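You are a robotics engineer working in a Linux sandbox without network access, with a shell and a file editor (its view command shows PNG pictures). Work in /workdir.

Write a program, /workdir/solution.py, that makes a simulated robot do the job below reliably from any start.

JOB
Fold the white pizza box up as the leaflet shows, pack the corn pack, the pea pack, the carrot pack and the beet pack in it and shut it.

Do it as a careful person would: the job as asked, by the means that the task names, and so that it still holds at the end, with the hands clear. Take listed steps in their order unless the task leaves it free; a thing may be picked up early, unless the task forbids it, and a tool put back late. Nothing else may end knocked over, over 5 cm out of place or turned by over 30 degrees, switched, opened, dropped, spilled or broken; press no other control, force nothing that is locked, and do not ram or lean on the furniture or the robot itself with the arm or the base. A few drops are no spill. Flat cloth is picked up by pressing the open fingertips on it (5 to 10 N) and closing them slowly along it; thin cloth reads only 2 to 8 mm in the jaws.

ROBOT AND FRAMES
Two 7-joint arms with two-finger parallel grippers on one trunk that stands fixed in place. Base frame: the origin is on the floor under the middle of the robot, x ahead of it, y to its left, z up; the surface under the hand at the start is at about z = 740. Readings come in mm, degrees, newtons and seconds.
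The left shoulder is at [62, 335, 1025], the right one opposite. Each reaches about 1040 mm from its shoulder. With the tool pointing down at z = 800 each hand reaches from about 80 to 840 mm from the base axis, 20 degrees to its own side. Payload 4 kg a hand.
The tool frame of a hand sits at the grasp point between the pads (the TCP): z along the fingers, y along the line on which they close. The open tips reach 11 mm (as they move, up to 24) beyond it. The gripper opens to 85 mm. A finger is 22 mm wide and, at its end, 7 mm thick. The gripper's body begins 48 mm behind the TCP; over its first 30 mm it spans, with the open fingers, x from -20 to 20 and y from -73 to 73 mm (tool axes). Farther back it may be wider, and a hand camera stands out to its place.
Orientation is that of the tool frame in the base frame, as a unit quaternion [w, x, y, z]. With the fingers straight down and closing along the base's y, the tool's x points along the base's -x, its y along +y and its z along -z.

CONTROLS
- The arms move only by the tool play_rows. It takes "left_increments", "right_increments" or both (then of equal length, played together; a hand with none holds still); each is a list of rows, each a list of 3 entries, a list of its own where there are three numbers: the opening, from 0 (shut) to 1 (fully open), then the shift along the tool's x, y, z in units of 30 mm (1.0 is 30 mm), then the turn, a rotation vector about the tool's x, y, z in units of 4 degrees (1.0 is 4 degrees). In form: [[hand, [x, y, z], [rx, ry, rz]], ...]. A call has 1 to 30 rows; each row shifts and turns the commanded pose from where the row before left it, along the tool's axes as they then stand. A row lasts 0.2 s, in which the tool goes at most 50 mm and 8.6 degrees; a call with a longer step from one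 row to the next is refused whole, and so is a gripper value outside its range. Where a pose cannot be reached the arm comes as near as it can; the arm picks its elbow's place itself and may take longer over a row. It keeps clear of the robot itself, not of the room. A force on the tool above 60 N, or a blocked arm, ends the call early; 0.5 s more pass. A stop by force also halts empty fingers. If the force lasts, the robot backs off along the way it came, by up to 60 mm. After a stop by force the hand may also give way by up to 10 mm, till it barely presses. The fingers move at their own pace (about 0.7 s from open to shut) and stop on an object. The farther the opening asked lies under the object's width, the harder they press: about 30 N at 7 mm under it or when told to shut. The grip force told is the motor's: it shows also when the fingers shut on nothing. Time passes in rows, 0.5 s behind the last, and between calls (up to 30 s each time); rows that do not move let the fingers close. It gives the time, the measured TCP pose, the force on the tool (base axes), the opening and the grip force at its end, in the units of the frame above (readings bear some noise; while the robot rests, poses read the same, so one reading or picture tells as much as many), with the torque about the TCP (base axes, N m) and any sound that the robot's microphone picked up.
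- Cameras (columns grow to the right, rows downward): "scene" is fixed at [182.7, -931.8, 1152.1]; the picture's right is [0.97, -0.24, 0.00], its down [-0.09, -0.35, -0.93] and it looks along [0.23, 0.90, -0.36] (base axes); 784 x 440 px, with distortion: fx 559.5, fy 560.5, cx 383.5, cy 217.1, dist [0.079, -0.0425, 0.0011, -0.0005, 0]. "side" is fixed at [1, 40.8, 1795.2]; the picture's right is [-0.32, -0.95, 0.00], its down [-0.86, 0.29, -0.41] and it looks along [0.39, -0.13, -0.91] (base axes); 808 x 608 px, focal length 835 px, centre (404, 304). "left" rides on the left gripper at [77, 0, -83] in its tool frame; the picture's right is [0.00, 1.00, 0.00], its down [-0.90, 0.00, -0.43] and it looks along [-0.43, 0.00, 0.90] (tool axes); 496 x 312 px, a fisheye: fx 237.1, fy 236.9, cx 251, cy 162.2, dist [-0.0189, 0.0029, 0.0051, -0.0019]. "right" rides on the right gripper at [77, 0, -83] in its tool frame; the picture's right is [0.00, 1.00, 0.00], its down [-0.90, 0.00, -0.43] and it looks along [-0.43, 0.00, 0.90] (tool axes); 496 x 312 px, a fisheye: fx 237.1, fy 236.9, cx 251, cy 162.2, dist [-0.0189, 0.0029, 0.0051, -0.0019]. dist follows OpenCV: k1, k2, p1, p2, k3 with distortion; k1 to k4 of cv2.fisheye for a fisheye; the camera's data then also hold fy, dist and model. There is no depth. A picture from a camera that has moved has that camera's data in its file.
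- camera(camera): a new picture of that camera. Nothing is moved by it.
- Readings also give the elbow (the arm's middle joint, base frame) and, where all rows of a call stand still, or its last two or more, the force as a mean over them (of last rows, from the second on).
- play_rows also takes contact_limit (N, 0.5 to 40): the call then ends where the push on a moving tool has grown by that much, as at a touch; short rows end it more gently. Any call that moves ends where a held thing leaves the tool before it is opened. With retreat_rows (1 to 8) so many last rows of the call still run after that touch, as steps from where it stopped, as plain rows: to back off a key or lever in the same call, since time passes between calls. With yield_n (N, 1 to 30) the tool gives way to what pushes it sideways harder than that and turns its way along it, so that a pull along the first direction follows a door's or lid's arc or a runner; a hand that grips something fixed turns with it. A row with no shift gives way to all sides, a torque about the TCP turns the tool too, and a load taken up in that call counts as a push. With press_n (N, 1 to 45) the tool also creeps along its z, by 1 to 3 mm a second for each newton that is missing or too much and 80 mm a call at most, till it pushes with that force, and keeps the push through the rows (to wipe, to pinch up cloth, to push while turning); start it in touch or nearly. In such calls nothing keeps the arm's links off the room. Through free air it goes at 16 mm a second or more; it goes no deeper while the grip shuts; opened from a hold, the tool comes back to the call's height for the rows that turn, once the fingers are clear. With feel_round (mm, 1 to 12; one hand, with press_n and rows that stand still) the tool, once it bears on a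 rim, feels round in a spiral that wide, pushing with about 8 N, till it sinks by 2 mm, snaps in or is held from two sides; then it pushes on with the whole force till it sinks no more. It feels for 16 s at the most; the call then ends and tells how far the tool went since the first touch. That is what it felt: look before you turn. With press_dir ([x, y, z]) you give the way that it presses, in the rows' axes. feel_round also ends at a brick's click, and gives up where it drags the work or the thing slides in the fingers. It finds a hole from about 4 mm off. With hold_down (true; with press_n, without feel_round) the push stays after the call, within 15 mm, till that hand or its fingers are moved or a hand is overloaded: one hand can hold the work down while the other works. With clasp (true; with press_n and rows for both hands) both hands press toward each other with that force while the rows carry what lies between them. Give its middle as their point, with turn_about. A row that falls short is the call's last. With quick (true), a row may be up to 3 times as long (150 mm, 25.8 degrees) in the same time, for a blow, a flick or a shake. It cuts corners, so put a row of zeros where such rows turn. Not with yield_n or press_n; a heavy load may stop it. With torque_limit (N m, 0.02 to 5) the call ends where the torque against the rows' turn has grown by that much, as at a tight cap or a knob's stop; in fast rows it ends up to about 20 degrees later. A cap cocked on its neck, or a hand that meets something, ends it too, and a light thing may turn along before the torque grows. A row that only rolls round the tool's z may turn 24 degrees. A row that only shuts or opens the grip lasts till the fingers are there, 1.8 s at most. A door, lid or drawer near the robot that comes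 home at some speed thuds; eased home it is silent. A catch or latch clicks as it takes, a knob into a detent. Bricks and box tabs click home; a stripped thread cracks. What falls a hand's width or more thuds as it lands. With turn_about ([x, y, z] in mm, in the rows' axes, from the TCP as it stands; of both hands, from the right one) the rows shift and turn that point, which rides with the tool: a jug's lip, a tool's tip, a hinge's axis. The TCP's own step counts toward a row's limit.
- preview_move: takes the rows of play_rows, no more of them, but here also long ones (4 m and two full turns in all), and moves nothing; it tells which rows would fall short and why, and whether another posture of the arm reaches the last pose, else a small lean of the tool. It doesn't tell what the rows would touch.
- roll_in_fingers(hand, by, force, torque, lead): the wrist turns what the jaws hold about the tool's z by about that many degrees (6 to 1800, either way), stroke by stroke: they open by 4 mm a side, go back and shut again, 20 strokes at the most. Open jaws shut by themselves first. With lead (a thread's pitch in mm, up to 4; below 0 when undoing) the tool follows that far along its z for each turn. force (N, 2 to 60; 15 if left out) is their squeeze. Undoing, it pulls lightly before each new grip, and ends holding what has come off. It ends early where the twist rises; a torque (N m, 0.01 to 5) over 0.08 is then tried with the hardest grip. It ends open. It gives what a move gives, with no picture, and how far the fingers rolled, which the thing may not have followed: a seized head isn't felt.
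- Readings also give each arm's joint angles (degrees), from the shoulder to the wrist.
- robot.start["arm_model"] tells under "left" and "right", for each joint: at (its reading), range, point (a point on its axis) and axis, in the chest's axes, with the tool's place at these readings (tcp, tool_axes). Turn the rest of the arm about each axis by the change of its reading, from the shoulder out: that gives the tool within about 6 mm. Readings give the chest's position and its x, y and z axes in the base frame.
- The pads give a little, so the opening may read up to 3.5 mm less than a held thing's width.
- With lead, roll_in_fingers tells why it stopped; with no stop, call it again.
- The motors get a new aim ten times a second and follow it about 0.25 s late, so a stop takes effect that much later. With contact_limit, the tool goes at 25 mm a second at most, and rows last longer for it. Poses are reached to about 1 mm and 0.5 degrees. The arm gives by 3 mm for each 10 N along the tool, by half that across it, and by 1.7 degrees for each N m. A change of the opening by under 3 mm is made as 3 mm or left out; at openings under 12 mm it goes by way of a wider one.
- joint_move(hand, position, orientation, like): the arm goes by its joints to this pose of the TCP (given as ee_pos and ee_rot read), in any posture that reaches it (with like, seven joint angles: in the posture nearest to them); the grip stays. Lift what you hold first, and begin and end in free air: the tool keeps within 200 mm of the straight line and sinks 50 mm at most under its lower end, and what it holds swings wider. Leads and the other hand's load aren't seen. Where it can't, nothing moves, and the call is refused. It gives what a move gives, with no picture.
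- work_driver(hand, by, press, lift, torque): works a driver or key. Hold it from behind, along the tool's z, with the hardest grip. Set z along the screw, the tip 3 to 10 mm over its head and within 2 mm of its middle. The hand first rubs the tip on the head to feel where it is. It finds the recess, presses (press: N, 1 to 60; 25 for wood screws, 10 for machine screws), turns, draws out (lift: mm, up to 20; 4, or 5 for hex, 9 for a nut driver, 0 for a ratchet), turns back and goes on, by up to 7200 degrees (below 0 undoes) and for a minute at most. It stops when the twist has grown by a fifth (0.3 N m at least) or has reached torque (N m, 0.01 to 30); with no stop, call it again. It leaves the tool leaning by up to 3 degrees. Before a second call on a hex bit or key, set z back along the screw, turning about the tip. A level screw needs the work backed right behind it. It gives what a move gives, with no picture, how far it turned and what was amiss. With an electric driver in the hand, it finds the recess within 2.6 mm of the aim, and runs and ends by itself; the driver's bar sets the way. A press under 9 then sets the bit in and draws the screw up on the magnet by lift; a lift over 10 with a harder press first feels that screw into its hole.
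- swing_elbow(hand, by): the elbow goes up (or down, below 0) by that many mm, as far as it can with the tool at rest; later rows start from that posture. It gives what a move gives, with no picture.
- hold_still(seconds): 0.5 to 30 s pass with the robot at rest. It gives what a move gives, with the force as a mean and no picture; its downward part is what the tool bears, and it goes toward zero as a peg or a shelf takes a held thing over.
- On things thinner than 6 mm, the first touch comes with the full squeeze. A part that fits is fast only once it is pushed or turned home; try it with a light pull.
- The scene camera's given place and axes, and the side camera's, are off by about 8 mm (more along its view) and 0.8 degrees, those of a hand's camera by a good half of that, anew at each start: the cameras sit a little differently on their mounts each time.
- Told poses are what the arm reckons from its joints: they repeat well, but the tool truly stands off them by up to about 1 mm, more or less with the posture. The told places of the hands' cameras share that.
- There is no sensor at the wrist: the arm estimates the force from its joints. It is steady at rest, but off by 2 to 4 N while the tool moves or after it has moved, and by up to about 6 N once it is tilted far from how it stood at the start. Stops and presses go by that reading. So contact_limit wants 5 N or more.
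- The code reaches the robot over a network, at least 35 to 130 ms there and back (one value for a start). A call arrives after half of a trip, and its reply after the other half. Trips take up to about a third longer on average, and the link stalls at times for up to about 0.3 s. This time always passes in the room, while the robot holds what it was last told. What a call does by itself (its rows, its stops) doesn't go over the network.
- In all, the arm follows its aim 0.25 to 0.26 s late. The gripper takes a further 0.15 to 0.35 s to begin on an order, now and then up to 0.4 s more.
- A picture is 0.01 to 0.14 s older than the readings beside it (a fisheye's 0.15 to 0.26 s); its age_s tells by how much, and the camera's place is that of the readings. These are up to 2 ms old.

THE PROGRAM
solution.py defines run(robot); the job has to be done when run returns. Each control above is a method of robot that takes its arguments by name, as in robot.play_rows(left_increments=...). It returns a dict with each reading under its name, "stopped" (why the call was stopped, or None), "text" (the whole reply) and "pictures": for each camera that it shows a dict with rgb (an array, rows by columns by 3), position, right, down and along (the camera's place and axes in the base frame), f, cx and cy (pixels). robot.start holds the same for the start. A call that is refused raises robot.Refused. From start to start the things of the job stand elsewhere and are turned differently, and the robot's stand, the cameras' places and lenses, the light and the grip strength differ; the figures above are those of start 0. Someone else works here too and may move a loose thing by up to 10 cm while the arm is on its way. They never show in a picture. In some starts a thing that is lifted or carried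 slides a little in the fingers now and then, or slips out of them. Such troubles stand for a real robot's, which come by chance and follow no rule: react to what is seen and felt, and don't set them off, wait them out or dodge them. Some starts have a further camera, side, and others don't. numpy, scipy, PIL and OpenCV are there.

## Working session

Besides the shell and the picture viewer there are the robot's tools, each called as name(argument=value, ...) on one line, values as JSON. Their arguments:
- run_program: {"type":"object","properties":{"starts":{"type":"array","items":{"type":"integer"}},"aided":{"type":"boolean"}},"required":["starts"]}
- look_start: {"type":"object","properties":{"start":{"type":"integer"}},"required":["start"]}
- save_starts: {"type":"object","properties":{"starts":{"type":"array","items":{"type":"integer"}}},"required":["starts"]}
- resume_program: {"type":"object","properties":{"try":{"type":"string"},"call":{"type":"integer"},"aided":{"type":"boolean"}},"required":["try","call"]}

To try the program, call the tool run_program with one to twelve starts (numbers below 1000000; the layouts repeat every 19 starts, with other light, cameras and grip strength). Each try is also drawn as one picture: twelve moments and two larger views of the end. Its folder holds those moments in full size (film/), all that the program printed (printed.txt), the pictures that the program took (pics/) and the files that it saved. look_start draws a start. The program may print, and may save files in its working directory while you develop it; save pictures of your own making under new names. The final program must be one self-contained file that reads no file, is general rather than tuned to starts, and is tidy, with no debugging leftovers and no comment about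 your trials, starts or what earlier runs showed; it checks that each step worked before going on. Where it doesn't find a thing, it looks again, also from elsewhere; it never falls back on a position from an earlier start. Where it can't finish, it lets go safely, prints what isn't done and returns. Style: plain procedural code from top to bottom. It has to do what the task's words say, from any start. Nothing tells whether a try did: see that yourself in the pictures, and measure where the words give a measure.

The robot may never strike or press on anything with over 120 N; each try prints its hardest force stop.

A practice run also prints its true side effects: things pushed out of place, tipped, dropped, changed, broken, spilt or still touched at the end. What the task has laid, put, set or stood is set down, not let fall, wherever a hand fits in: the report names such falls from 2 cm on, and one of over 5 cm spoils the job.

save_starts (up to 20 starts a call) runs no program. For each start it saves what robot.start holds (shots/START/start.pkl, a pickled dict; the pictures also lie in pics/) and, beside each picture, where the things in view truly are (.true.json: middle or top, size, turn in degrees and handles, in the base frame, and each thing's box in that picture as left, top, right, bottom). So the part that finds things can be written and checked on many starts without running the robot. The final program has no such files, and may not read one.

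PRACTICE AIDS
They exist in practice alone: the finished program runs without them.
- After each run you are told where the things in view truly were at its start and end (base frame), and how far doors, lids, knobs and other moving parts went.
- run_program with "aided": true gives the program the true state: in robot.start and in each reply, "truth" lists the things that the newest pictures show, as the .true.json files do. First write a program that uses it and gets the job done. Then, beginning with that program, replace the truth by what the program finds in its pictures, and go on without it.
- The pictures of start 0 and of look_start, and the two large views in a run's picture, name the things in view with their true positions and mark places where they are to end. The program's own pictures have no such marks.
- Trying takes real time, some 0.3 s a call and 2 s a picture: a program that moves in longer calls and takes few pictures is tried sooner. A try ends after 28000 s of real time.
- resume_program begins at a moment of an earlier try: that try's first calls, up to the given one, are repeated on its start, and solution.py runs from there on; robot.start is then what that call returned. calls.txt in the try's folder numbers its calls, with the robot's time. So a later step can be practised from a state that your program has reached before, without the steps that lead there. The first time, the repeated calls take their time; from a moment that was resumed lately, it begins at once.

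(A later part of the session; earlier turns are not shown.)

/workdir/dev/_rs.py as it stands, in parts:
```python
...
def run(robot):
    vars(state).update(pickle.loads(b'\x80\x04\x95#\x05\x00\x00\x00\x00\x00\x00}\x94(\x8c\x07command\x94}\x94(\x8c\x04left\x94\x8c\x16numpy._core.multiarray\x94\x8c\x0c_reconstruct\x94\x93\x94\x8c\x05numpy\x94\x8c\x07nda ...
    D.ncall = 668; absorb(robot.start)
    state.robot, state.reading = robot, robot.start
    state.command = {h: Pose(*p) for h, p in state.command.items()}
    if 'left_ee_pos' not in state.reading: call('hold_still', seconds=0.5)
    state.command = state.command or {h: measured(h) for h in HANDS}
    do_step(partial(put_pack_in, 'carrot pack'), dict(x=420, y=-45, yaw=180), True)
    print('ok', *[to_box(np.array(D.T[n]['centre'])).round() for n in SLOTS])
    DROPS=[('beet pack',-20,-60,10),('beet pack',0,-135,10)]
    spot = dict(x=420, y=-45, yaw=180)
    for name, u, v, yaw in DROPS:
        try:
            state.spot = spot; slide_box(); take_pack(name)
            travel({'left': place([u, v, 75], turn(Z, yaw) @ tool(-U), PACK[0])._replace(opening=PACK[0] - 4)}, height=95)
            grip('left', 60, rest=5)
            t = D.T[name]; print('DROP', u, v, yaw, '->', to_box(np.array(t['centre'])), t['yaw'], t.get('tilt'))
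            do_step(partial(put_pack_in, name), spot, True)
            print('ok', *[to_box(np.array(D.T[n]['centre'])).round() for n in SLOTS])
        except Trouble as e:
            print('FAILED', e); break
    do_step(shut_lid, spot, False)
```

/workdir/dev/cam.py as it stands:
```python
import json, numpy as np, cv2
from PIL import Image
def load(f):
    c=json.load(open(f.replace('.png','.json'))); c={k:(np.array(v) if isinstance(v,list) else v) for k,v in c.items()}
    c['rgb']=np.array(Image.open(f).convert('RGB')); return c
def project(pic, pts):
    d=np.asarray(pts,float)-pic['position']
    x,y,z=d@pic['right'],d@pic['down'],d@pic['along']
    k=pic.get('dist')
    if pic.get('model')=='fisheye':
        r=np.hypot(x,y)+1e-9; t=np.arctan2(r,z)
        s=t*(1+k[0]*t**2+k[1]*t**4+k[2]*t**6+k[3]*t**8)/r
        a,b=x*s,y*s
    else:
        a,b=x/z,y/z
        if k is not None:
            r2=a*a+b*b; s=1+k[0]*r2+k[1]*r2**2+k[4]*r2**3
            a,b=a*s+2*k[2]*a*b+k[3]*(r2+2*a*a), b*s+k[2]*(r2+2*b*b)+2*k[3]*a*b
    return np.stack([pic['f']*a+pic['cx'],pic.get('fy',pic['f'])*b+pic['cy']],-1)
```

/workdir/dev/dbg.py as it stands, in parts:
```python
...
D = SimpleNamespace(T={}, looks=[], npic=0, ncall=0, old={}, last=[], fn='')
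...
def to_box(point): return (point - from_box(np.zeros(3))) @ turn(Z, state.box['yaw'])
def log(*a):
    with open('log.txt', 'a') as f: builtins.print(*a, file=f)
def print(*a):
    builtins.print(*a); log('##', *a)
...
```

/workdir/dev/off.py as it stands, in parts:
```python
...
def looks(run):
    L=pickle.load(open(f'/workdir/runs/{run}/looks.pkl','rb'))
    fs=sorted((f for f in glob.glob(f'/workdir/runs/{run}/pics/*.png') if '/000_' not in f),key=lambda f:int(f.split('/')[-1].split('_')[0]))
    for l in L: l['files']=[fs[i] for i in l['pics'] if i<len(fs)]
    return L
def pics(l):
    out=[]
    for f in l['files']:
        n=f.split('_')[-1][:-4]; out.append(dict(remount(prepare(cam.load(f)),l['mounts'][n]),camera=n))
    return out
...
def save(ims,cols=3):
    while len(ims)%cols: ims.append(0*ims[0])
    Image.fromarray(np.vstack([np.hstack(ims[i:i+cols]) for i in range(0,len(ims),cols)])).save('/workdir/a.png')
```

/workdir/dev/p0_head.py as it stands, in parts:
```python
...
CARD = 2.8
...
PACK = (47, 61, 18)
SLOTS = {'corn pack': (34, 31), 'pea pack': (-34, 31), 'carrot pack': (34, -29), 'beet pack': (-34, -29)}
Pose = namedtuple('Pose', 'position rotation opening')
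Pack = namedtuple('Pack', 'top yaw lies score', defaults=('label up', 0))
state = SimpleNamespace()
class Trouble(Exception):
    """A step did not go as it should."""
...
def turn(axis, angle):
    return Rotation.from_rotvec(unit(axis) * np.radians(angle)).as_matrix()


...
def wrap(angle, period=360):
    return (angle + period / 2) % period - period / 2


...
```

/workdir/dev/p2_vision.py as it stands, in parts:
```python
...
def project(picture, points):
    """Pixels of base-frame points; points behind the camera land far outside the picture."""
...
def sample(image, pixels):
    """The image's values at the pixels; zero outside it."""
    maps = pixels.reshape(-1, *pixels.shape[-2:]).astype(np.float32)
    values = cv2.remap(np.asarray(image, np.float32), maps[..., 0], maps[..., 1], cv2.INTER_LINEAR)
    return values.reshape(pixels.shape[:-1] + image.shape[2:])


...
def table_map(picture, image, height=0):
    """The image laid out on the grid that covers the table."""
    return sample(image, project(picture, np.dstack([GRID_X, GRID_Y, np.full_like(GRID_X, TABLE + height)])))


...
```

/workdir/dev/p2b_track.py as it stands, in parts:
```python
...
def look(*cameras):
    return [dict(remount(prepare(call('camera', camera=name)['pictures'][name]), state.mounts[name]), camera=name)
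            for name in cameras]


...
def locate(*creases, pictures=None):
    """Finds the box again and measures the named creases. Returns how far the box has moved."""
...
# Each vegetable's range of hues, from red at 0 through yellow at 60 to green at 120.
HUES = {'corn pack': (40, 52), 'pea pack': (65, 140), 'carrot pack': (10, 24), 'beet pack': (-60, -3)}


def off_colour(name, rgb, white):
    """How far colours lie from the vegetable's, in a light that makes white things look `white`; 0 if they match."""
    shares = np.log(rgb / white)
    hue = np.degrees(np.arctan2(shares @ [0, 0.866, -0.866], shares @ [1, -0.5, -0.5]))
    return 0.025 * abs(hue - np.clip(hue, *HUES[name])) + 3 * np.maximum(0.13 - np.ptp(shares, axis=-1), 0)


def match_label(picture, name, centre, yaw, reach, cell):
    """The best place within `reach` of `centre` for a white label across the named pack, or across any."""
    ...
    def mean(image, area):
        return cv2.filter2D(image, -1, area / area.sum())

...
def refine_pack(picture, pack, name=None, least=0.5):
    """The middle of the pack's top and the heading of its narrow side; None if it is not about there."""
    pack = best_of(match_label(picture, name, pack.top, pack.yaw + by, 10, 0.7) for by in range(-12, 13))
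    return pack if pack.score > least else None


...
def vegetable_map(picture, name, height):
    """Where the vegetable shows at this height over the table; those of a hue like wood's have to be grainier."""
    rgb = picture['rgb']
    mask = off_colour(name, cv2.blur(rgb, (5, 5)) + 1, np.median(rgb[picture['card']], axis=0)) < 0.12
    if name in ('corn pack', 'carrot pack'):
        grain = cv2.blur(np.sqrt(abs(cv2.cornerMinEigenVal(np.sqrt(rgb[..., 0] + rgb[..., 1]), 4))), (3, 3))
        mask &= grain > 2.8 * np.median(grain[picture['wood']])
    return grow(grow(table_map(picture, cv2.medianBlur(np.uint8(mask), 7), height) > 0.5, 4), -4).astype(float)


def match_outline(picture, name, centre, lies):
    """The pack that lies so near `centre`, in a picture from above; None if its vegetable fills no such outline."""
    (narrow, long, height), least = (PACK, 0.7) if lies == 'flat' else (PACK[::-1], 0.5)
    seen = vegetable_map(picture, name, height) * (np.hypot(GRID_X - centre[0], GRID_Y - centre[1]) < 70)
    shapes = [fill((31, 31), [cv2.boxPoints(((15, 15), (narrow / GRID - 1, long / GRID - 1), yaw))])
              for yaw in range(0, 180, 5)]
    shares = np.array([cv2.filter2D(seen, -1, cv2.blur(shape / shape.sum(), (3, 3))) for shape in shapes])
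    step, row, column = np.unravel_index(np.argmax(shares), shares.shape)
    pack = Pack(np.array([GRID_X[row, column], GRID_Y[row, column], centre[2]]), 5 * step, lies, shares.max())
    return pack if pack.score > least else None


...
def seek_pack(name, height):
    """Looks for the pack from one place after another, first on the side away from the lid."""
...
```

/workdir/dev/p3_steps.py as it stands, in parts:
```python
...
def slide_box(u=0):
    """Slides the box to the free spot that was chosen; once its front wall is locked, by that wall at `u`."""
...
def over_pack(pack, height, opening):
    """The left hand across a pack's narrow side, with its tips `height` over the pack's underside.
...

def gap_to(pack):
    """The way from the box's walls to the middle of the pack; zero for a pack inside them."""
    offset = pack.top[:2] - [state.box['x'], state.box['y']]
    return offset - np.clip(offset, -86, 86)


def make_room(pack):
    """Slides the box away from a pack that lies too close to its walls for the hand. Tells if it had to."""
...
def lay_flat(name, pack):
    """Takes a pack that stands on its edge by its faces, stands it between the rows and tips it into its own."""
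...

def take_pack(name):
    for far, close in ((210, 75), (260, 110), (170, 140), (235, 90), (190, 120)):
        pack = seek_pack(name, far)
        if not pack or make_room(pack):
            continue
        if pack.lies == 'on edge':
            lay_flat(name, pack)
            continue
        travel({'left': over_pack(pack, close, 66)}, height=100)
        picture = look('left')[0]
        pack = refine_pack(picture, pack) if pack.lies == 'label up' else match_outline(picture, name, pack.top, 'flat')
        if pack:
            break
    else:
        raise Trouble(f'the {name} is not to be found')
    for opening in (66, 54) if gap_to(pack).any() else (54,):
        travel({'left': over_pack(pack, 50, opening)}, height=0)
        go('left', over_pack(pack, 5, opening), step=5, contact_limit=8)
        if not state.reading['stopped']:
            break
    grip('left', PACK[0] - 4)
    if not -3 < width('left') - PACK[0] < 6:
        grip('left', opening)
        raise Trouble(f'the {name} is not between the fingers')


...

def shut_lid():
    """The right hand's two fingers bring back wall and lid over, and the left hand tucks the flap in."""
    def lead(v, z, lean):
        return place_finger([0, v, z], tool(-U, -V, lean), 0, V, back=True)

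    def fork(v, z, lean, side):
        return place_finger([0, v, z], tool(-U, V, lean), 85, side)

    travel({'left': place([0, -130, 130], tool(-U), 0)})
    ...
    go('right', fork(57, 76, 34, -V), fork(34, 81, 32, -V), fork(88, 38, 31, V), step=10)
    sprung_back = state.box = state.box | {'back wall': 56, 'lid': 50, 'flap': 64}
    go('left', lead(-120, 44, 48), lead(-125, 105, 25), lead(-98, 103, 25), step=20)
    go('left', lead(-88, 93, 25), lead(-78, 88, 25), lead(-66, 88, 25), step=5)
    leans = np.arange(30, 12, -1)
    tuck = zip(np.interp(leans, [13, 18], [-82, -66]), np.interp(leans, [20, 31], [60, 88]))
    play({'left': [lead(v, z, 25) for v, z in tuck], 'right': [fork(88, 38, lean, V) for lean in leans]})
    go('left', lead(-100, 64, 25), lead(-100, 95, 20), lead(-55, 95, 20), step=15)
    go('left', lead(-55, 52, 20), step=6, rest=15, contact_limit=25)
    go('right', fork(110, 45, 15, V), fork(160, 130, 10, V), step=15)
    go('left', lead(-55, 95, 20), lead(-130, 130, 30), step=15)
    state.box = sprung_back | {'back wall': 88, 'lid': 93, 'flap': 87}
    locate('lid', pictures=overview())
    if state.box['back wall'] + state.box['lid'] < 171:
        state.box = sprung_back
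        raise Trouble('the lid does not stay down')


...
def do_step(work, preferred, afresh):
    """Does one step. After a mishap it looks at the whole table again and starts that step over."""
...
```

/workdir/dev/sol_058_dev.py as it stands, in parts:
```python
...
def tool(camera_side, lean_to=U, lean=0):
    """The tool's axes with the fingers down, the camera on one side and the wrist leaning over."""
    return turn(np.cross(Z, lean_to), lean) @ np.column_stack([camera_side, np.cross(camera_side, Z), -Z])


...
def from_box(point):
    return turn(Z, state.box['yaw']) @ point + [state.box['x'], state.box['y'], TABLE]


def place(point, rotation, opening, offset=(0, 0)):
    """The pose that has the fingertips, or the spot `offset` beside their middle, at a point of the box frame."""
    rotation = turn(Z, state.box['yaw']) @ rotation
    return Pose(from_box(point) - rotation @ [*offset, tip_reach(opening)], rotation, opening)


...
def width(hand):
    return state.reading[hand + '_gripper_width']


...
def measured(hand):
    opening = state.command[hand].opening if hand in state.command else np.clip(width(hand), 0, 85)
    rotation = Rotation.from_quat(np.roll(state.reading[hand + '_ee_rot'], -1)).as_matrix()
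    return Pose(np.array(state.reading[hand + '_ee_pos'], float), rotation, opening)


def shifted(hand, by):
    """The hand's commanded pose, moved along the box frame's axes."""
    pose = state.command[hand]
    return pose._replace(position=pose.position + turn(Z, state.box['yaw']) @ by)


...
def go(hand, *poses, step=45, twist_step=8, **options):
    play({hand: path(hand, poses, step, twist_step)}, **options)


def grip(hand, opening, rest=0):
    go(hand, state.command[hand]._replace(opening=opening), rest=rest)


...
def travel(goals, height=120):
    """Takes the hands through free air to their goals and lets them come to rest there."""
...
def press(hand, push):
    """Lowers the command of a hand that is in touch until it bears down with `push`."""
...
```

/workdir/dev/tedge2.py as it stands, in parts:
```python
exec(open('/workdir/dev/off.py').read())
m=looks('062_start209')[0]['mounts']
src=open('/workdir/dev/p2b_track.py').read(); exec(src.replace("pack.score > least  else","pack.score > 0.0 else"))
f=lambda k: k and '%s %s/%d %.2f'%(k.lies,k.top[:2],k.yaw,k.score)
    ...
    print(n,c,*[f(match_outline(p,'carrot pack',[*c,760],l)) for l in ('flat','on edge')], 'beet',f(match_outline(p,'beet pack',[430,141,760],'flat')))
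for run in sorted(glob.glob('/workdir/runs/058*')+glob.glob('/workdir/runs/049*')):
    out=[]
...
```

View /workdir/a.png

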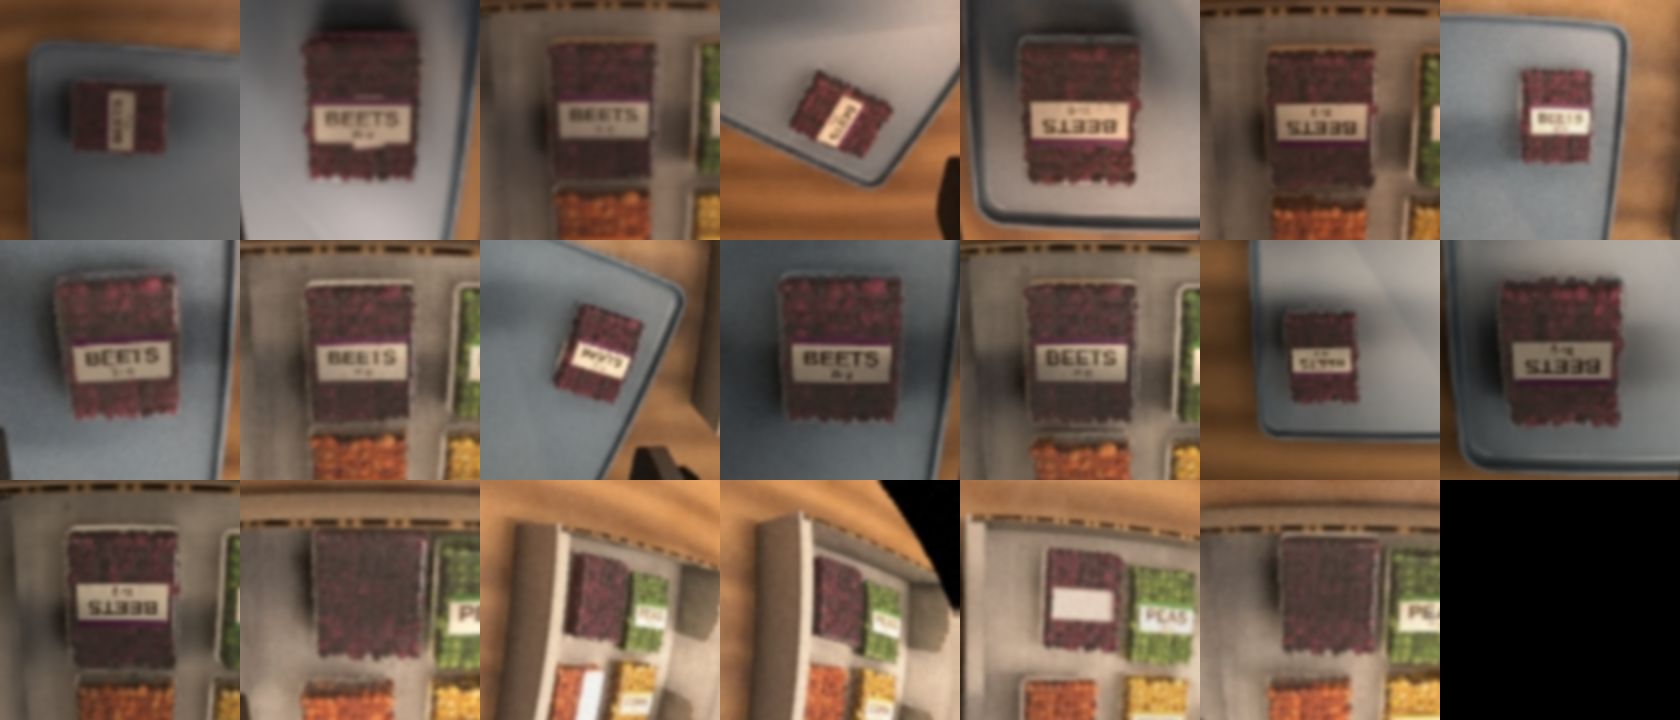

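```bash
cd /workdir && cat > dev/tbeet.py <<'E'
exec(open('/workdir/dev/off.py').read())
R={n:[] for n in SLOTS}; W=[]
def rep(p,top,yaw,name,lab=True):
    g=np.dstack(np.meshgrid(np.arange(-17,18,2.),np.r_[-26:-17:2.,18:27:2.],0))@turn(Z,yaw).T+top
    gl=np.dstack(np.meshgrid(np.arange(-17,18,2.),np.arange(-7,8,2.),0))@turn(Z,yaw).T+top
    rgb=p['rgb']; w=np.median(rgb[p['wood']],axis=0)
    if lab: W.append(np.log(sample(rgb,project(p,gl)).mean((0,1))/w))
    R[name].append(np.log(sample(cv2.blur(rgb,(5,5))+1,project(p,g)).reshape(-1,3)/w))
for run in sorted(glob.glob('/workdir/runs/058*')+glob.glob('/workdir/runs/049*')):
    for l in looks(run.split('/')[-1]):
        if l['kind']!='pack': continue
        p=pics(l)[-1]; n=l['near']
        n=Pack(n[0].top,n[0].yaw) if hasattr(n[0],'top') else Pack(np.array(n[0],float),n[1])
        k=match_label(p,None,n.top,n.yaw,10,0.7)
        if k.score>0.7: rep(p,k.top,k.yaw,l['name'])
for l in [l for l in looks('066_start209') if l['kind']=='pack'][-5:]: rep(pics(l)[-1],[461,-22,761],90,'beet pack',False)
W=np.array(W); W-=W[:,:1]; print(W.mean(0),W.std(0),np.exp(W.mean(0)))
for w in (W.mean(0),np.log([1,1.35,1.7])):
  for n in SLOTS:
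    sh=np.array(R[n])-w; hue=np.degrees(np.arctan2(sh @ [0, 0.866, -0.866], sh @ [1, -0.5, -0.5]))
    ok=(off_colour(n,np.exp(sh),1)<0.12).mean(1)
    print(n,np.percentile(np.median(hue,1),[0,5,50,95,100]).round(),np.percentile(np.median(np.ptp(sh,axis=2),1),[0,5,50]),'ok',np.percentile(ok,[0,5,50]),ok[-5:])
  sh=-w; print('wood',np.degrees(np.arctan2(sh @ [0, 0.866, -0.866], sh @ [1, -0.5, -0.5])))
E
python3 dev/tbeet.py
```

```text
[0.   0.25 0.57] [0.   0.03 0.05] [1.   1.29 1.77]
corn pack [41. 42. 45. 46. 47.] [0.42 0.47 0.61] ok [0.79 0.83 0.94] [0.89 0.97 0.98 0.89 0.89]
pea pack [ 82.  89.  97. 108. 124.] [0.2  0.22 0.3 ] ok [0.72 0.83 0.96] [0.97 1.   0.87 0.83 0.93]
carrot pack [nan nan nan nan nan] [nan nan nan] ok [0.75 0.79 0.96] [0.96 1.   0.93 0.86 0.9 ]
beet pack [-61. -55. -40. -30. -25.] [0.12 0.14 0.21] ok [0.61 0.66 0.87] [0.71 0.97 0.99 1.   0.76]
wood 33.613326907782614
corn pack [32. 33. 38. 41. 42.] [0.38 0.43 0.57] ok [0.28 0.44 0.71] [0.54 0.87 0.38 0.76 0.52]
pea pack [ 77.  88.  98. 113. 133.] [0.12 0.15 0.22] ok [0.4  0.67 0.87] [0.88 0.89 0.81 0.78 0.86]
carrot pack [nan nan nan nan nan] [nan nan nan] ok [0.16 0.44 0.78] [0.94 0.45 0.79 0.78 0.52]
beet pack [-70. -68. -55. -44. -40.] [0.17 0.2  0.26] ok [0.28 0.42 0.82] [0.69 0.94 0.92 0.98 0.69]
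wood 25.66987907323976/workdir/dev/tbeet.py:8: RuntimeWarning: divide by zero encountered in log
  R[name].append(np.log(sample(cv2.blur(rgb,(5,5))+1,project(p,g)).reshape(-1,3)/w))
/workdir/dev/tbeet.py:20: RuntimeWarning: invalid value encountered in matmul
  sh=np.array(R[n])-w; hue=np.degrees(np.arctan2(sh @ [0, 0.866, -0.866], sh @ [1, -0.5, -0.5]))
<string>:561: RuntimeWarning: divide by zero encountered in log
<string>:562: RuntimeWarning: invalid value encountered in matmul
numpy/_core/_methods.py:235: RuntimeWarning: invalid value encountered in subtract
  return um.subtract(
```

```bash
cd /workdir && python3 - <<'E'
p='/workdir/dev/p2b_track.py'
s=open(p).read()
s=s.replace("""    mask = off_colour(name, cv2.blur(rgb, (5, 5)) + 1, np.median(rgb[picture['card']], axis=0)) < 0.12
""","""    mask = off_colour(name, cv2.blur(rgb, (5, 5)) + 1, np.median(rgb[picture['wood']], axis=0) / WOOD) < 0.12
""")
s=s.replace("""'beet pack': (-60, -3)}
""","""'beet pack': (-60, -3)}
WOOD = (1, 0.775, 0.565)
""")
open(p,'w').write(s)
p='/workdir/dev/p3_steps.py'
s=open(p).read()
s=s.replace("""    go('left', lead(-55, 52, 20), step=6, rest=15, contact_limit=25)
""","""    go('left', lead(-55, 52, 20), step=6, rest=15, contact_limit=25)
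    ajar = measured('left').position[2] > lead(-55, 59, 20).position[2]
""").replace("if state.box['back wall'] + state.box['lid'] < 171:","if ajar or state.box['back wall'] + state.box['lid'] < 171:")
open(p,'w').write(s)
E
sed -i 's/least  else/least else/' dev/tedge2.py; cat >> dev/tedge2.py <<'E'
L=[l for r in ('066_start209','058_start200','058_start202') for l in [l for l in looks(r) if l['kind']=='pack'][-4:]]
ims=[]
for l in L:
    p=pics(l)[-1]; im=table_map(p,p['rgb'],18).clip(0,255).astype(np.uint8)
    for n,c in zip(SLOTS,((255,255,0),(0,255,0),(255,0,0),(255,0,255))): im[vegetable_map(p,n,18)>0]=c
    ims.append(cv2.resize(im[100:300,20:170],None,fx=2,fy=2))
save(ims,6)
E
python3 dev/tedge2.py
```

```text
561 (427, 70) flat [424.  68.]/60 0.53 on edge [424.  68.]/85 0.85 beet flat [428. 140.]/90 0.82
586 (427, 70) flat [428.  64.]/90 0.47 on edge [424.  68.]/85 0.77 beet flat [428. 140.]/90 0.82
625 (427, 74) flat [424.  72.]/90 0.52 on edge [424.  72.]/85 0.86 beet flat [428. 136.]/90 0.81
650 (427, 74) flat [428.  72.]/90 0.54 on edge [424.  76.]/85 0.82 beet flat [428. 136.]/90 0.82
690 (427, 36) flat [428.  40.]/90 0.89 on edge [428.  36.]/105 0.90 beet flat [428. 136.]/90 0.82
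703 (385, -87) flat [384. -88.]/90 0.86 on edge [392. -88.]/135 0.90 beet flat [432. 132.]/90 0.89
118 co0.85:1/-7 co0.85:2/0 pe0.81:2/-1 pe0.83:3/-0 ca0.80:3/0 ca0.86:3/0 be0.72:3/-5 be0.82:4/0
119 co0.85:3/0 pe0.79:6/7 pe0.80:3/-0 ca0.75:4/9 ca0.85:3/0 be0.12:2/3 be0.76:1/-0
120 co0.85:5/-6 co0.84:2/0 pe0.78:3/-1 pe0.85:2/0 ca0.82:5/0 ca0.85:2/3 ca0.82:4/0 be0.76:4/-5 be0.79:4/0
121 co0.85:3/4 co0.86:2/-0 pe0.79:2/9 pe0.80:2/4 pe0.79:3/-0 ca0.82:2/11 ca0.81:2/-0 be0.71:3/4 be0.71:2/-0
123 co0.80:6/-6
125 co0.84:1/0 co0.86:4/0 pe0.81:2/5 pe0.77:4/-0 ca0.83:4/7 ca0.82:5/0 be0.65:7/16 be0.75:3/0
128 co0.83:6/3 co0.82:1/-0 pe0.81:1/-7 pe0.81:2/-0 ca0.82:3/-4 ca0.85:2/0 be0.77:2/-11 be0.86:3/-0
200 co0.88:3/-0 pe0.86:3/7 pe0.80:5/-0 ca0.84:3/-0 be0.72:3/3 be0.76:5/-0
201 co0.77:4/0 co0.82:3/-0 pe0.79:2/5 pe0.78:1/-0 ca0.74:5/8 ca0.64:7/-0 be0.67:2/2 be0.70:4/-0
202 co0.79:3/11 co0.87:3/-0 pe0.80:0/-5 pe0.84:3/-0 ca0.80:3/-3 ca0.81:2/0 be0.75:1/11 be0.82:2/-0
203 co0.86:2/1 co0.94:12/55 pe0.83:2/5 pe0.86:4/-0 ca0.84:3/7 ca0.90:3/-8 ca0.95:4/0 be0.78:2/1 be0.78:3/-0
204 co0.79:2/-13 co0.86:3/0 pe0.77:5/-7 pe0.87:1/0 ca0.82:4/-5 ca0.88:2/-0 be0.70:4/-11 be0.83:1/0
205 co0.80:2/-3 co0.84:2/0 pe0.82:2/1 pe0.80:1/-0 ca0.83:6/4 ca0.77:3/0 be0.72:2/-3 be0.71:2/-0
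206 co0.86:2/-3 co0.91:4/1 pe0.82:1/3 pe0.86:2/1 ca0.83:2/4 ca0.89:5/1 be0.71:1/-1 be0.79:2/1
207 co0.85:3/3 co0.83:3/0 pe0.81:4/-9 pe0.82:2/0 ca0.83:4/-4 ca0.82:2/0 be0.60:4/2 be0.79:3/0
208 co0.88:3/1 pe0.79:2/1 ca0.86:1/9 ca0.89:2/1 be0.81:1/1
209 co0.83:3/-1 co0.82:2/0 pe0.82:4/5 pe0.81:3/0 ca0.82:3/4 ca0.80:5/0 be0.78:4/3 be0.78:3/0
```

View /workdir/a.png

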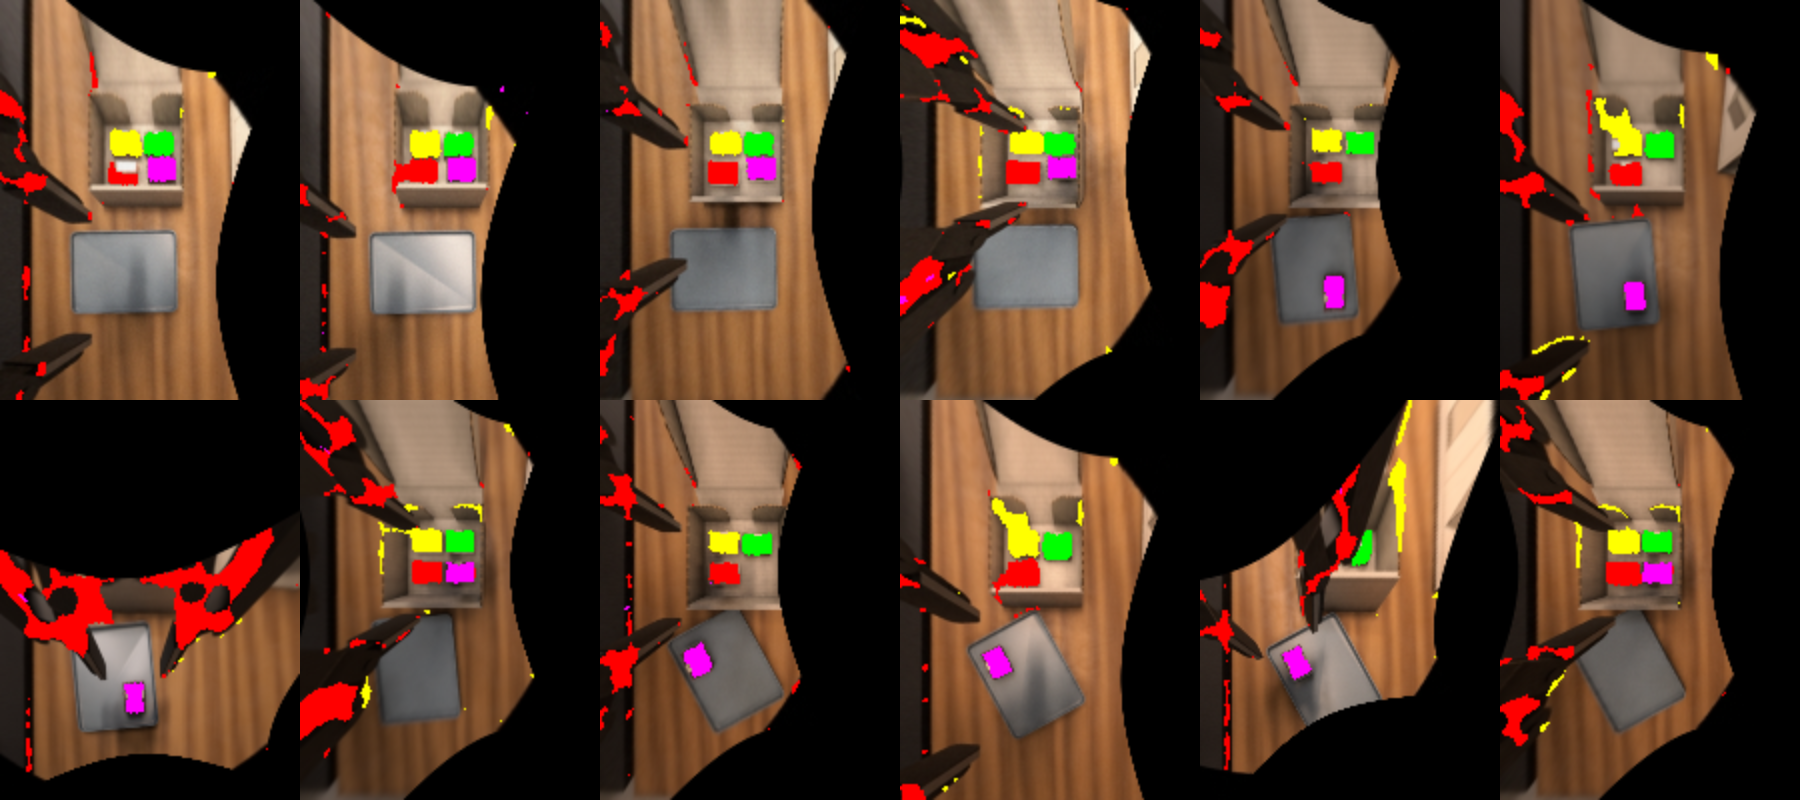

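```bash
cd /workdir && python3 - <<'E'
p='/workdir/dev/p2b_track.py'
s=open(p).read()
s=s.replace("""    mask = off_colour(name, cv2.blur(rgb, (5, 5)) + 1, np.median(rgb[picture['wood']], axis=0) / WOOD) < 0.12
""","""    white = np.median(rgb[picture['wood']], axis=0) / WOOD
    mask = off_colour(name, cv2.blur(rgb, (5, 5)) + 1, white) < 0.12
""")
s=s.replace("mask &= grain > 2.8 * np.median(grain[picture['wood']])","mask &= (grain > 2.8 * np.median(grain[picture['wood']])) & (rgb[..., 0] > 0.45 * white[0])")
s=s.replace("(PACK, 0.7) if lies","(PACK, 0.66) if lies")
open(p,'w').write(s)
E
python3 dev/tedge2.py | sed 's/ \(pe\|be\)[01][^ ]*//g' | cut -c1-100; grep -B1 'DROP -20' runs/066_start209/log.txt | cut -c1-60
N=$(grep -B1 'DROP -20' runs/066_start209/log.txt | head -1 | cut -d' ' -f1); echo $N
./rs 066_start209 $N "do_step(partial(put_pack_in, 'beet pack'), dict(x=420, y=-45, yaw=180), True)
print('ok', *[to_box(np.array(D.T[n]['centre'])).round() for n in SLOTS])
DROPS=[('beet pack',0,-135,10)]
$(cat dev/drop.txt)
do_step(shut_lid, spot, False)"
```

```text
561 (427, 70) flat [424.  68.]/120 0.47 on edge [424.  68.]/85 0.82 beet flat [428. 140.]/90 0.82
586 (427, 70) flat [428.  64.]/90 0.47 on edge [424.  68.]/85 0.77 beet flat [428. 140.]/90 0.82
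625 (427, 74) flat [428.  68.]/90 0.48 on edge [424.  72.]/85 0.85 beet flat [428. 136.]/90 0.81
650 (427, 74) flat [428.  72.]/90 0.51 on edge [424.  76.]/85 0.77 beet flat [428. 136.]/90 0.82
690 (427, 36) flat [428.  40.]/90 0.89 on edge [428.  36.]/105 0.90 beet flat [428. 136.]/90 0.82
703 (385, -87) flat [384. -88.]/90 0.84 on edge [392. -88.]/105 0.87 beet flat [432. 132.]/90 0.89
118 co0.85:1/-7 co0.85:2/0 ca0.80:3/0 ca0.86:3/0
119 co0.85:3/0 ca0.75:4/9 ca0.85:3/0
120 co0.85:5/-6 co0.83:2/0 ca0.82:5/0 ca0.85:2/3 ca0.82:4/0
121 co0.85:3/4 co0.84:2/-0 ca0.82:2/11 ca0.81:2/-0
123 co0.80:6/-6
125 co0.84:1/0 co0.85:4/0 ca0.83:4/7 ca0.81:5/0
128 co0.83:6/3 co0.82:1/-0 ca0.82:3/-4 ca0.83:2/0
200 co0.84:3/-0 ca0.83:3/-0
201 co0.77:4/0 co0.82:3/-0 ca0.74:5/8 ca0.64:7/-0
202 co0.79:3/11 co0.86:3/-0 ca0.80:3/-3 ca0.81:2/0
203 co0.86:2/1 co0.93:4/0 ca0.84:3/7 ca0.90:3/-8 ca0.92:4/0
204 co0.79:2/-13 co0.85:3/0 ca0.82:4/-5 ca0.88:2/-0
205 co0.80:2/-3 co0.82:2/0 ca0.78:2/4 ca0.73:3/0
206 co0.86:2/-3 co0.89:3/1 ca0.83:2/4 ca0.86:2/1
207 co0.85:3/3 co0.83:3/0 ca0.83:4/-4 ca0.82:2/0
208 co0.87:1/1 ca0.86:1/9 ca0.88:2/1
209 co0.83:3/-1 co0.82:2/0 ca0.82:3/4 ca0.80:5/0
743 1205s run:15 L tip -20,-60,78 F 1,0,-1 w60.3 pea =455,-7
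## DROP -20 -60 10 -> [-41.5 -19.   12. ] 89.0 180
743
1327 solution.py
```

resume_program(try="066_start209", call=743, aided=true)

```text
start 209: the program crashed; ended at 1382 s after 112 calls; force stops 0; side effects: carrots pack was dropped, not set down; carrot pack was let fall 7 cm into its place; picture: runs/067_start209/film.png
truly, at the start (base frame, mm): white pizza box middle [387.0, -125.0, 741.0], turned -173.0 degrees; corn pack middle [336.0, 221.0, 753.0], turned -88.0 degrees; white pizza box inside top [387.0, -127.0, 743.0], turned -173.0 degrees; pea pack middle [334.0, 143.0, 753.0], turned -93.0 degrees; carrot pack middle [432.0, 219.0, 753.0], turned -95.0 degrees; beet pack middle [430.0, 141.0, 753.0], turned -89.0 degrees; box folding leaflet middle [701.0, -128.0, 873.0], turned -91.0 degrees; white pizza box left side middle [493.0, -112.0, 741.0], turned to -0.0 degrees (shut 90.0, open 0.0); white pizza box left back ear middle [507.0, -222.0, 741.0], turned to 0.0 degrees (shut 90.0, open 0.0); white pizza box left front ear middle [478.0, 0.0, 741.0], turned to -0.0 degrees (shut 90.0, open 0.0); white pizza box back wall middle [401.0, -236.0, 741.0], turned to -0.0 degrees (shut 90.0, open 0.0); white pizza box left lid wing middle [511.0, -333.0, 741.0], turned to 0.0 degrees (shut 90.0, open 0.0); white pizza box front wall middle [373.0, -14.0, 741.0], turned to -0.0 degrees (shut 90.0, open 0.0); white pizza box wall top middle [369.0, 14.0, 741.0], turned to -0.0 degrees (shut 90.0, open 0.0); white pizza box lid middle [415.0, -342.0, 741.0], turned to 0.0 degrees (shut 90.0, open 0.0); white pizza box right side middle [281.0, -139.0, 741.0], turned to -0.0 degrees (shut 90.0, open 0.0)
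truly, at the end (base frame, mm): white pizza box middle [419.0, -46.0, 741.0], turned 180.0 degrees; corn pack middle [388.0, -79.0, 752.0], turned -90.0 degrees; white pizza box inside top [419.0, -47.0, 743.0], turned 180.0 degrees; pea pack middle [455.0, -82.0, 752.0], turned -90.0 degrees; carrot pack middle [384.0, -17.0, 752.0], turned 92.0 degrees; beet pack middle [462.0, -35.0, 752.0], turned 90.0 degrees; white pizza box left side middle [501.0, -46.0, 767.0], turned to 89.7 degrees (shut 90.0, open 0.0); white pizza box left front ear middle [472.0, 38.0, 767.0], turned to 89.6 degrees (shut 90.0, open 0.0); white pizza box inner wall middle [420.0, 34.0, 767.0], turned to 92.8 degrees (shut 90.0, open 0.0); white pizza box wall top middle [420.0, 38.0, 792.0], turned to 86.3 degrees (shut 90.0, open 0.0); white pizza box front wall middle [420.0, 41.0, 767.0], turned to 89.4 degrees (shut 90.0, open 0.0); white pizza box left back ear middle [473.0, -130.0, 767.0], turned to 88.4 degrees (shut 90.0, open 0.0); white pizza box right side middle [338.0, -45.0, 767.0], turned to 89.7 degrees (shut 90.0, open 0.0); white pizza box back wall middle [419.0, -152.0, 757.0], turned to 38.8 degrees (shut 90.0, open 0.0); white pizza box lid flap middle [419.0, -298.0, 894.0], turned to 55.8 degrees (shut 90.0, open 0.0); white pizza box right back ear middle [366.0, -129.0, 767.0], turned to 88.7 degrees (shut 90.0, open 0.0)
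truly, parts that move: white pizza box left side turns from 90 (shut) to 0 (open) degrees: -0 at the start, -0 to 89.7 on the way, 89.7 at the end; white pizza box left back ear turns from 90 (shut) to 0 (open) degrees: 0 at the start, 0 to 88.4 on the way, 88.4 at the end; white pizza box left front ear turns from 90 (shut) to 0 (open) degrees: -0 at the start, -0 to 89.6 on the way, 89.6 at the end; white pizza box back wall turns from 90 (shut) to 0 (open) degrees: -0 at the start, -0 to 39 on the way, 38.8 at the end; white pizza box left lid wing turns from 90 (shut) to 0 (open) degrees: 0 at the start, 0 to 96.3 on the way, 96.3 at the end; white pizza box front wall turns from 90 (shut) to 0 (open) degrees: -0 at the start, -0 to 89.4 on the way, 89.4 at the end; white pizza box wall top turns from 90 (shut) to 0 (open) degrees: -0 at the start, -0 to 86.3 on the way, 86.3 at the end; white pizza box lid turns from 90 (shut) to 0 (open) degrees: 0 at the start, -0.8 to 0 on the way, -0.8 at the end
Setback: the beet pack is not between the fingers
Setback: the beet pack is not between the fingers
Setback: the beet pack is not between the fingers
Setback: the beet pack is not between the fingers
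Traceback (most recent call last):
  File "solution.py", line 1313, in run
    do_step(partial(put_pack_in, 'beet pack'), dict(x=420, y=-45, yaw=180), True)
    ~~~~~~~^^^^^^^^^^^^^^^^^^^^^^^^^^^^^^^^^^^^^^^^^^^^^^^^^^^^^^^^^^^^^^^^^^^^^^
  File "solution.py", line 1193, in do_step
    raise Trouble('it went wrong again and again')
<run_path>.Trouble: it went wrong again and again
```

```bash
cd /workdir && ./lg 209 | grep 'FALLEN\|##\|lay_flat\|STOP\|take_pack:\(19\|2\)' | cut -c1-130 | head -50
```

```text
  FALLEN Pack(top=array([460. , -24. , 760.8]), yaw=np.int64(90), lies='flat', score=np.float64(0.8700336700336698)) 
769 1245s take_pack:17 L tip -40,-16,21 F 1,-1,1 w54.3 beet=461,-27,752/90/180 STOP stopped in row 9 (left hand): the force on the
770 1246s take_pack:20 L tip -41,-15,21 F 1,1,4 w43.7 pea =455,-78,752/-90/0 beet=461,-31,752/90/180 
771 1247s take_pack:22 L tip -40,-15,22 F 1,0,0 w54.3  
## Setback: the beet pack is not between the fingers
  FALLEN Pack(top=array([460. , -32. , 760.8]), yaw=np.int64(90), lies='flat', score=np.float64(0.8579124579124576)) 
797 1290s take_pack:17 L tip -42,-11,21 F -1,-0,3 w54.3  STOP stopped in row 10 (left hand): the force on the tool changed by as m
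798 1291s take_pack:20 L tip -42,-11,21 F 1,0,4 w43.7 box=419,-46/180/t0 pea =454,-81,752/-90/0 beet=461,-34,752/90/180 
799 1292s take_pack:22 L tip -42,-12,23 F 1,1,-1 w54.3  
## Setback: the beet pack is not between the fingers
  FALLEN Pack(top=array([460. , -32. , 760.8]), yaw=np.int64(90), lies='flat', score=np.float64(0.8727272727272725)) 
825 1334s take_pack:17 L tip -41,-12,21 F 1,0,2 w54.3  STOP stopped in row 10 (left hand): the force on the tool changed by as muc
826 1336s take_pack:20 L tip -41,-12,21 F 1,1,4 w43.7 pea =454,-78,752/-90/0 beet=461,-31,752/90/180 
827 1337s take_pack:22 L tip -41,-12,23 F 0,0,-0 w54.3  
## Setback: the beet pack is not between the fingers
  FALLEN Pack(top=array([460. , -32. , 760.8]), yaw=np.int64(90), lies='flat', score=np.float64(0.8336700336700332)) 
853 1379s take_pack:17 L tip -39,-11,21 F 0,-1,2 w54.3 pea =455,-79,752/-90/0 STOP stopped in row 10 (left hand): the force on the
854 1380s take_pack:20 L tip -40,-11,21 F 1,-0,5 w43.7 pea =455,-82,752/-90/0 beet=462,-35,752/90/180 
855 1382s take_pack:22 L tip -40,-11,22 F 1,-0,-1 w54.3  
## Setback: the beet pack is not between the fingers
```

```bash
cd /workdir && cp dev/p3_steps.py dev/p3_before_nudge.py && python3 - <<'E'
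p='/workdir/dev/p3_steps.py'
s=open(p).read()
a=s.index('def take_pack'); b=s.index('def shut_lid')
s=s[:a]+'''def approach_pack(name):
    """Brings the left hand over the pack, lying flat and with room round it, and returns it as seen from there."""
    for far, close in ((210, 75), (260, 110), (170, 140), (235, 90), (190, 120)):
        pack = seek_pack(name, far)
        if not pack or make_room(pack):
            continue
        if pack.lies == 'on edge':
            lay_flat(name, pack)
            continue
        travel({'left': over_pack(pack, close, 66)}, height=100)
        picture = look('left')[0]
        pack = refine_pack(picture, pack) if pack.lies == 'label up' else match_outline(picture, name, pack.top, 'flat')
        if pack:
            return pack
    raise Trouble(f'the {name} is not to be found')


def carry_in(name, pack):
    u, v = SLOTS[name]

    def at(height):
        # In the front row the inner finger first has to get past the pack behind it.
        forward = 4 if v < 0 and height > 15 else 0
        return place([u, v - forward, height], tool(-U), PACK[0])._replace(opening=PACK[0] - 4)

    for opening in (66, 54):
        travel({'left': over_pack(pack, 50, opening)}, height=0)
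        go('left', over_pack(pack, 5, opening), step=5, contact_limit=8)
        if not state.reading['stopped']:
            break
    grip('left', PACK[0] - 4)
    if not -3 < width('left') - PACK[0] < 6:
        grip('left', opening)
        raise Trouble(f'the {name} is not between the fingers')
    for _ in range(4):
        travel({'left': at(75)}, height=95)
        if width('left') < PACK[0] - 3:
            raise Trouble(f'the {name} has slipped out')
        if locate() < 10:
            go('left', at(70), at(18), at(15), at(10.5), step=5, contact_limit=8)
            if measured('left').position[2] < at(20).position[2]:
                break
    else:
        raise Trouble(f'the {name} does not get down to its place')
    grip('left', width('left') + 6)


def slide_home(pack, slot):
    """Slides a pack that lies in the box already to its place, with the shut fingers on its top."""
    start = over_pack(pack, PACK[2] + 3, 0)
    travel({'left': start._replace(position=start.position + 50 * Z)}, height=0)
    go('left', start, step=4, contact_limit=6)
    press('left', 5)
    position, rotation, _ = state.command['left']
    end = Pose(position + slot.top - pack.top, turn(Z, wrap(slot.yaw - pack.yaw, 180)) @ rotation, 0)
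    go('left', end, step=3, twist_step=4, rest=2)


def put_pack_in(name):
    u, v = SLOTS[name]
    pack = approach_pack(name)
    if gap_to(pack).any():
        carry_in(name, pack)
    else:
        slide_home(pack, slot_of(name))
    go('left', shifted('left', 65 * Z), step=15)
    slot = slot_of(name)
    for beside in (20, 80):
        travel({'left': place([u + beside, v, 110], tool(-U), 85)}, height=0)
        picture = look('left')[0]
        pack = refine_pack(picture, slot) or match_outline(picture, name, slot.top, 'flat')
        if pack and abs(pack.top - slot.top).max() < 6 and abs(wrap(pack.yaw - slot.yaw, 180)) < 8:
            return
    raise Trouble(f'the {name} does not lie in its place')


'''+s[b:]
s=s.replace('''def gap_to(pack):''','''def slot_of(name):
    """The pack as it is to lie in the box."""
    return Pack(from_box([*SLOTS[name], CARD + PACK[2]]), state.box['yaw'] + 90)


def gap_to(pack):''')
open(p,'w').write(s)
E
cat > dev/drop.txt <<'E'
spot = dict(x=420, y=-45, yaw=180)
for name, u, v, yaw in DROPS:
    try:
        state.spot = spot; slide_box(); pack = approach_pack(name); o = 66 if gap_to(pack).any() else 54
        travel({'left': over_pack(pack, 50, o)}, height=0); go('left', over_pack(pack, 5, o), step=5, contact_limit=8); grip('left', 43)
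        travel({'left': place([u, v, 75], turn(Z, yaw) @ tool(-U), PACK[0])._replace(opening=PACK[0] - 4)}, height=95)
        grip('left', 60, rest=5)
        t = D.T[name]; print('DROP', u, v, yaw, '->', to_box(np.array(t['centre'])), t['yaw'], t.get('tilt'))
        do_step(partial(put_pack_in, name), spot, True)
        print('ok', *[to_box(np.array(D.T[n]['centre'])).round() for n in SLOTS])
    except Trouble as e:
        print('FAILED', e); break
E
./rs 066_start209 743 "do_step(partial(put_pack_in, 'beet pack'), dict(x=420, y=-45, yaw=180), True)
print('ok', *[to_box(np.array(D.T[n]['centre'])).round() for n in SLOTS])
DROPS=[('beet pack',-20,0,25),('beet pack',-34,-35,35)]
$(cat dev/drop.txt)
do_step(shut_lid, spot, False)"
```

```text
1346 solution.py
```

resume_program(try="066_start209", call=743, aided=true)

```text
start 209: the program ran to its end; ended at 1550 s after 205 calls; force stops 0; side effects: carrots pack was dropped, not set down; carrot pack was let fall 7 cm into its place; beet pack was let fall 4 cm into its place; picture: runs/068_start209/film.png
truly, at the start (base frame, mm): white pizza box middle [387.0, -125.0, 741.0], turned -173.0 degrees; corn pack middle [336.0, 221.0, 753.0], turned -88.0 degrees; white pizza box inside top [387.0, -127.0, 743.0], turned -173.0 degrees; pea pack middle [334.0, 143.0, 753.0], turned -93.0 degrees; carrot pack middle [432.0, 219.0, 753.0], turned -95.0 degrees; beet pack middle [430.0, 141.0, 753.0], turned -89.0 degrees; box folding leaflet middle [701.0, -128.0, 873.0], turned -91.0 degrees; white pizza box left side middle [493.0, -112.0, 741.0], turned to -0.0 degrees (shut 90.0, open 0.0); white pizza box left back ear middle [507.0, -222.0, 741.0], turned to 0.0 degrees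 (shut 90.0, open 0.0); white pizza box left front ear middle [478.0, 0.0, 741.0], turned to -0.0 degrees (shut 90.0, open 0.0); white pizza box back wall middle [401.0, -236.0, 741.0], turned to -0.0 degrees (shut 90.0, open 0.0); white pizza box left lid wing middle [511.0, -333.0, 741.0], turned to 0.0 degrees (shut 90.0, open 0.0); white pizza box front wall middle [373.0, -14.0, 741.0], turned to -0.0 degrees (shut 90.0, open 0.0); white pizza box wall top middle [369.0, 14.0, 741.0], turned to -0.0 degrees (shut 90.0, open 0.0); white pizza box lid middle [415.0, -342.0, 741.0], turned to 0.0 degrees (shut 90.0, open 0.0); white pizza box right side middle [281.0, -139.0, 741.0], turned to -0.0 degrees (shut 90.0, open 0.0)
truly, at the end (base frame, mm): white pizza box middle [420.0, -44.0, 741.0], turned -180.0 degrees; corn pack middle [389.0, -77.0, 752.0], turned -90.0 degrees; white pizza box inside top [420.0, -46.0, 743.0], turned -180.0 degrees; pea pack middle [457.0, -74.0, 752.0], turned -89.0 degrees; carrot pack middle [385.0, -14.0, 752.0], turned 92.0 degrees; beet pack middle [458.0, -16.0, 752.0], turned 94.0 degrees; white pizza box wall top middle [420.0, 39.0, 792.0], turned to 86.2 degrees (shut 90.0, open 0.0); white pizza box lid middle [420.0, -52.0, 789.0], turned to 94.2 degrees (shut 90.0, open 0.0); white pizza box inner wall middle [420.0, 35.0, 767.0], turned to 93.0 degrees (shut 90.0, open 0.0); white pizza box front wall middle [420.0, 42.0, 767.0], turned to 89.4 degrees (shut 90.0, open 0.0); white pizza box lid flap middle [420.0, 31.0, 766.0], turned to 85.5 degrees (shut 90.0, open 0.0); white pizza box right lid wing middle [345.0, -49.0, 769.0], turned to 95.7 degrees (shut 90.0, open 0.0); white pizza box right side middle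 [339.0, -45.0, 767.0], turned to 89.7 degrees (shut 90.0, open 0.0); white pizza box left lid wing middle [495.0, -49.0, 769.0], turned to 95.8 degrees (shut 90.0, open 0.0); white pizza box left side middle [502.0, -44.0, 767.0], turned to 89.7 degrees (shut 90.0, open 0.0); white pizza box back wall middle [421.0, -132.0, 767.0], turned to 87.6 degrees (shut 90.0, open 0.0)
truly, parts that move: white pizza box left side turns from 90 (shut) to 0 (open) degrees: -0 at the start, -0 to 89.7 on the way, 89.7 at the end; white pizza box left back ear turns from 90 (shut) to 0 (open) degrees: 0 at the start, 0 to 92.3 on the way, 89.4 at the end; white pizza box left front ear turns from 90 (shut) to 0 (open) degrees: -0 at the start, -0 to 90 on the way, 89.6 at the end; white pizza box back wall turns from 90 (shut) to 0 (open) degrees: -0 at the start, -0 to 90.6 on the way, 87.6 at the end; white pizza box left lid wing turns from 90 (shut) to 0 (open) degrees: 0 at the start, 0 to 96.3 on the way, 95.8 at the end; white pizza box front wall turns from 90 (shut) to 0 (open) degrees: -0 at the start, -0 to 90.5 on the way, 89.4 at the end; white pizza box wall top turns from 90 (shut) to 0 (open) degrees: -0 at the start, -0 to 86.3 on the way, 86.2 at the end; white pizza box lid turns from 90 (shut) to 0 (open) degrees: 0 at the start, -0.8 to 94.2 on the way, 94.2 at the end
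ok [32. 35. 12.] [-35.  33.  12.] [ 36. -27.  12.] [-34. -28.  12.]
DROP -20 0 25 -> [-20.3   0.9  30. ] 114.0 180
Setback: the beet pack does not lie in its place
ok [32. 35. 12.] [-35.  32.  12.] [ 36. -27.  12.] [-36. -26.  12.]
FAILED the beet pack is not to be found
```

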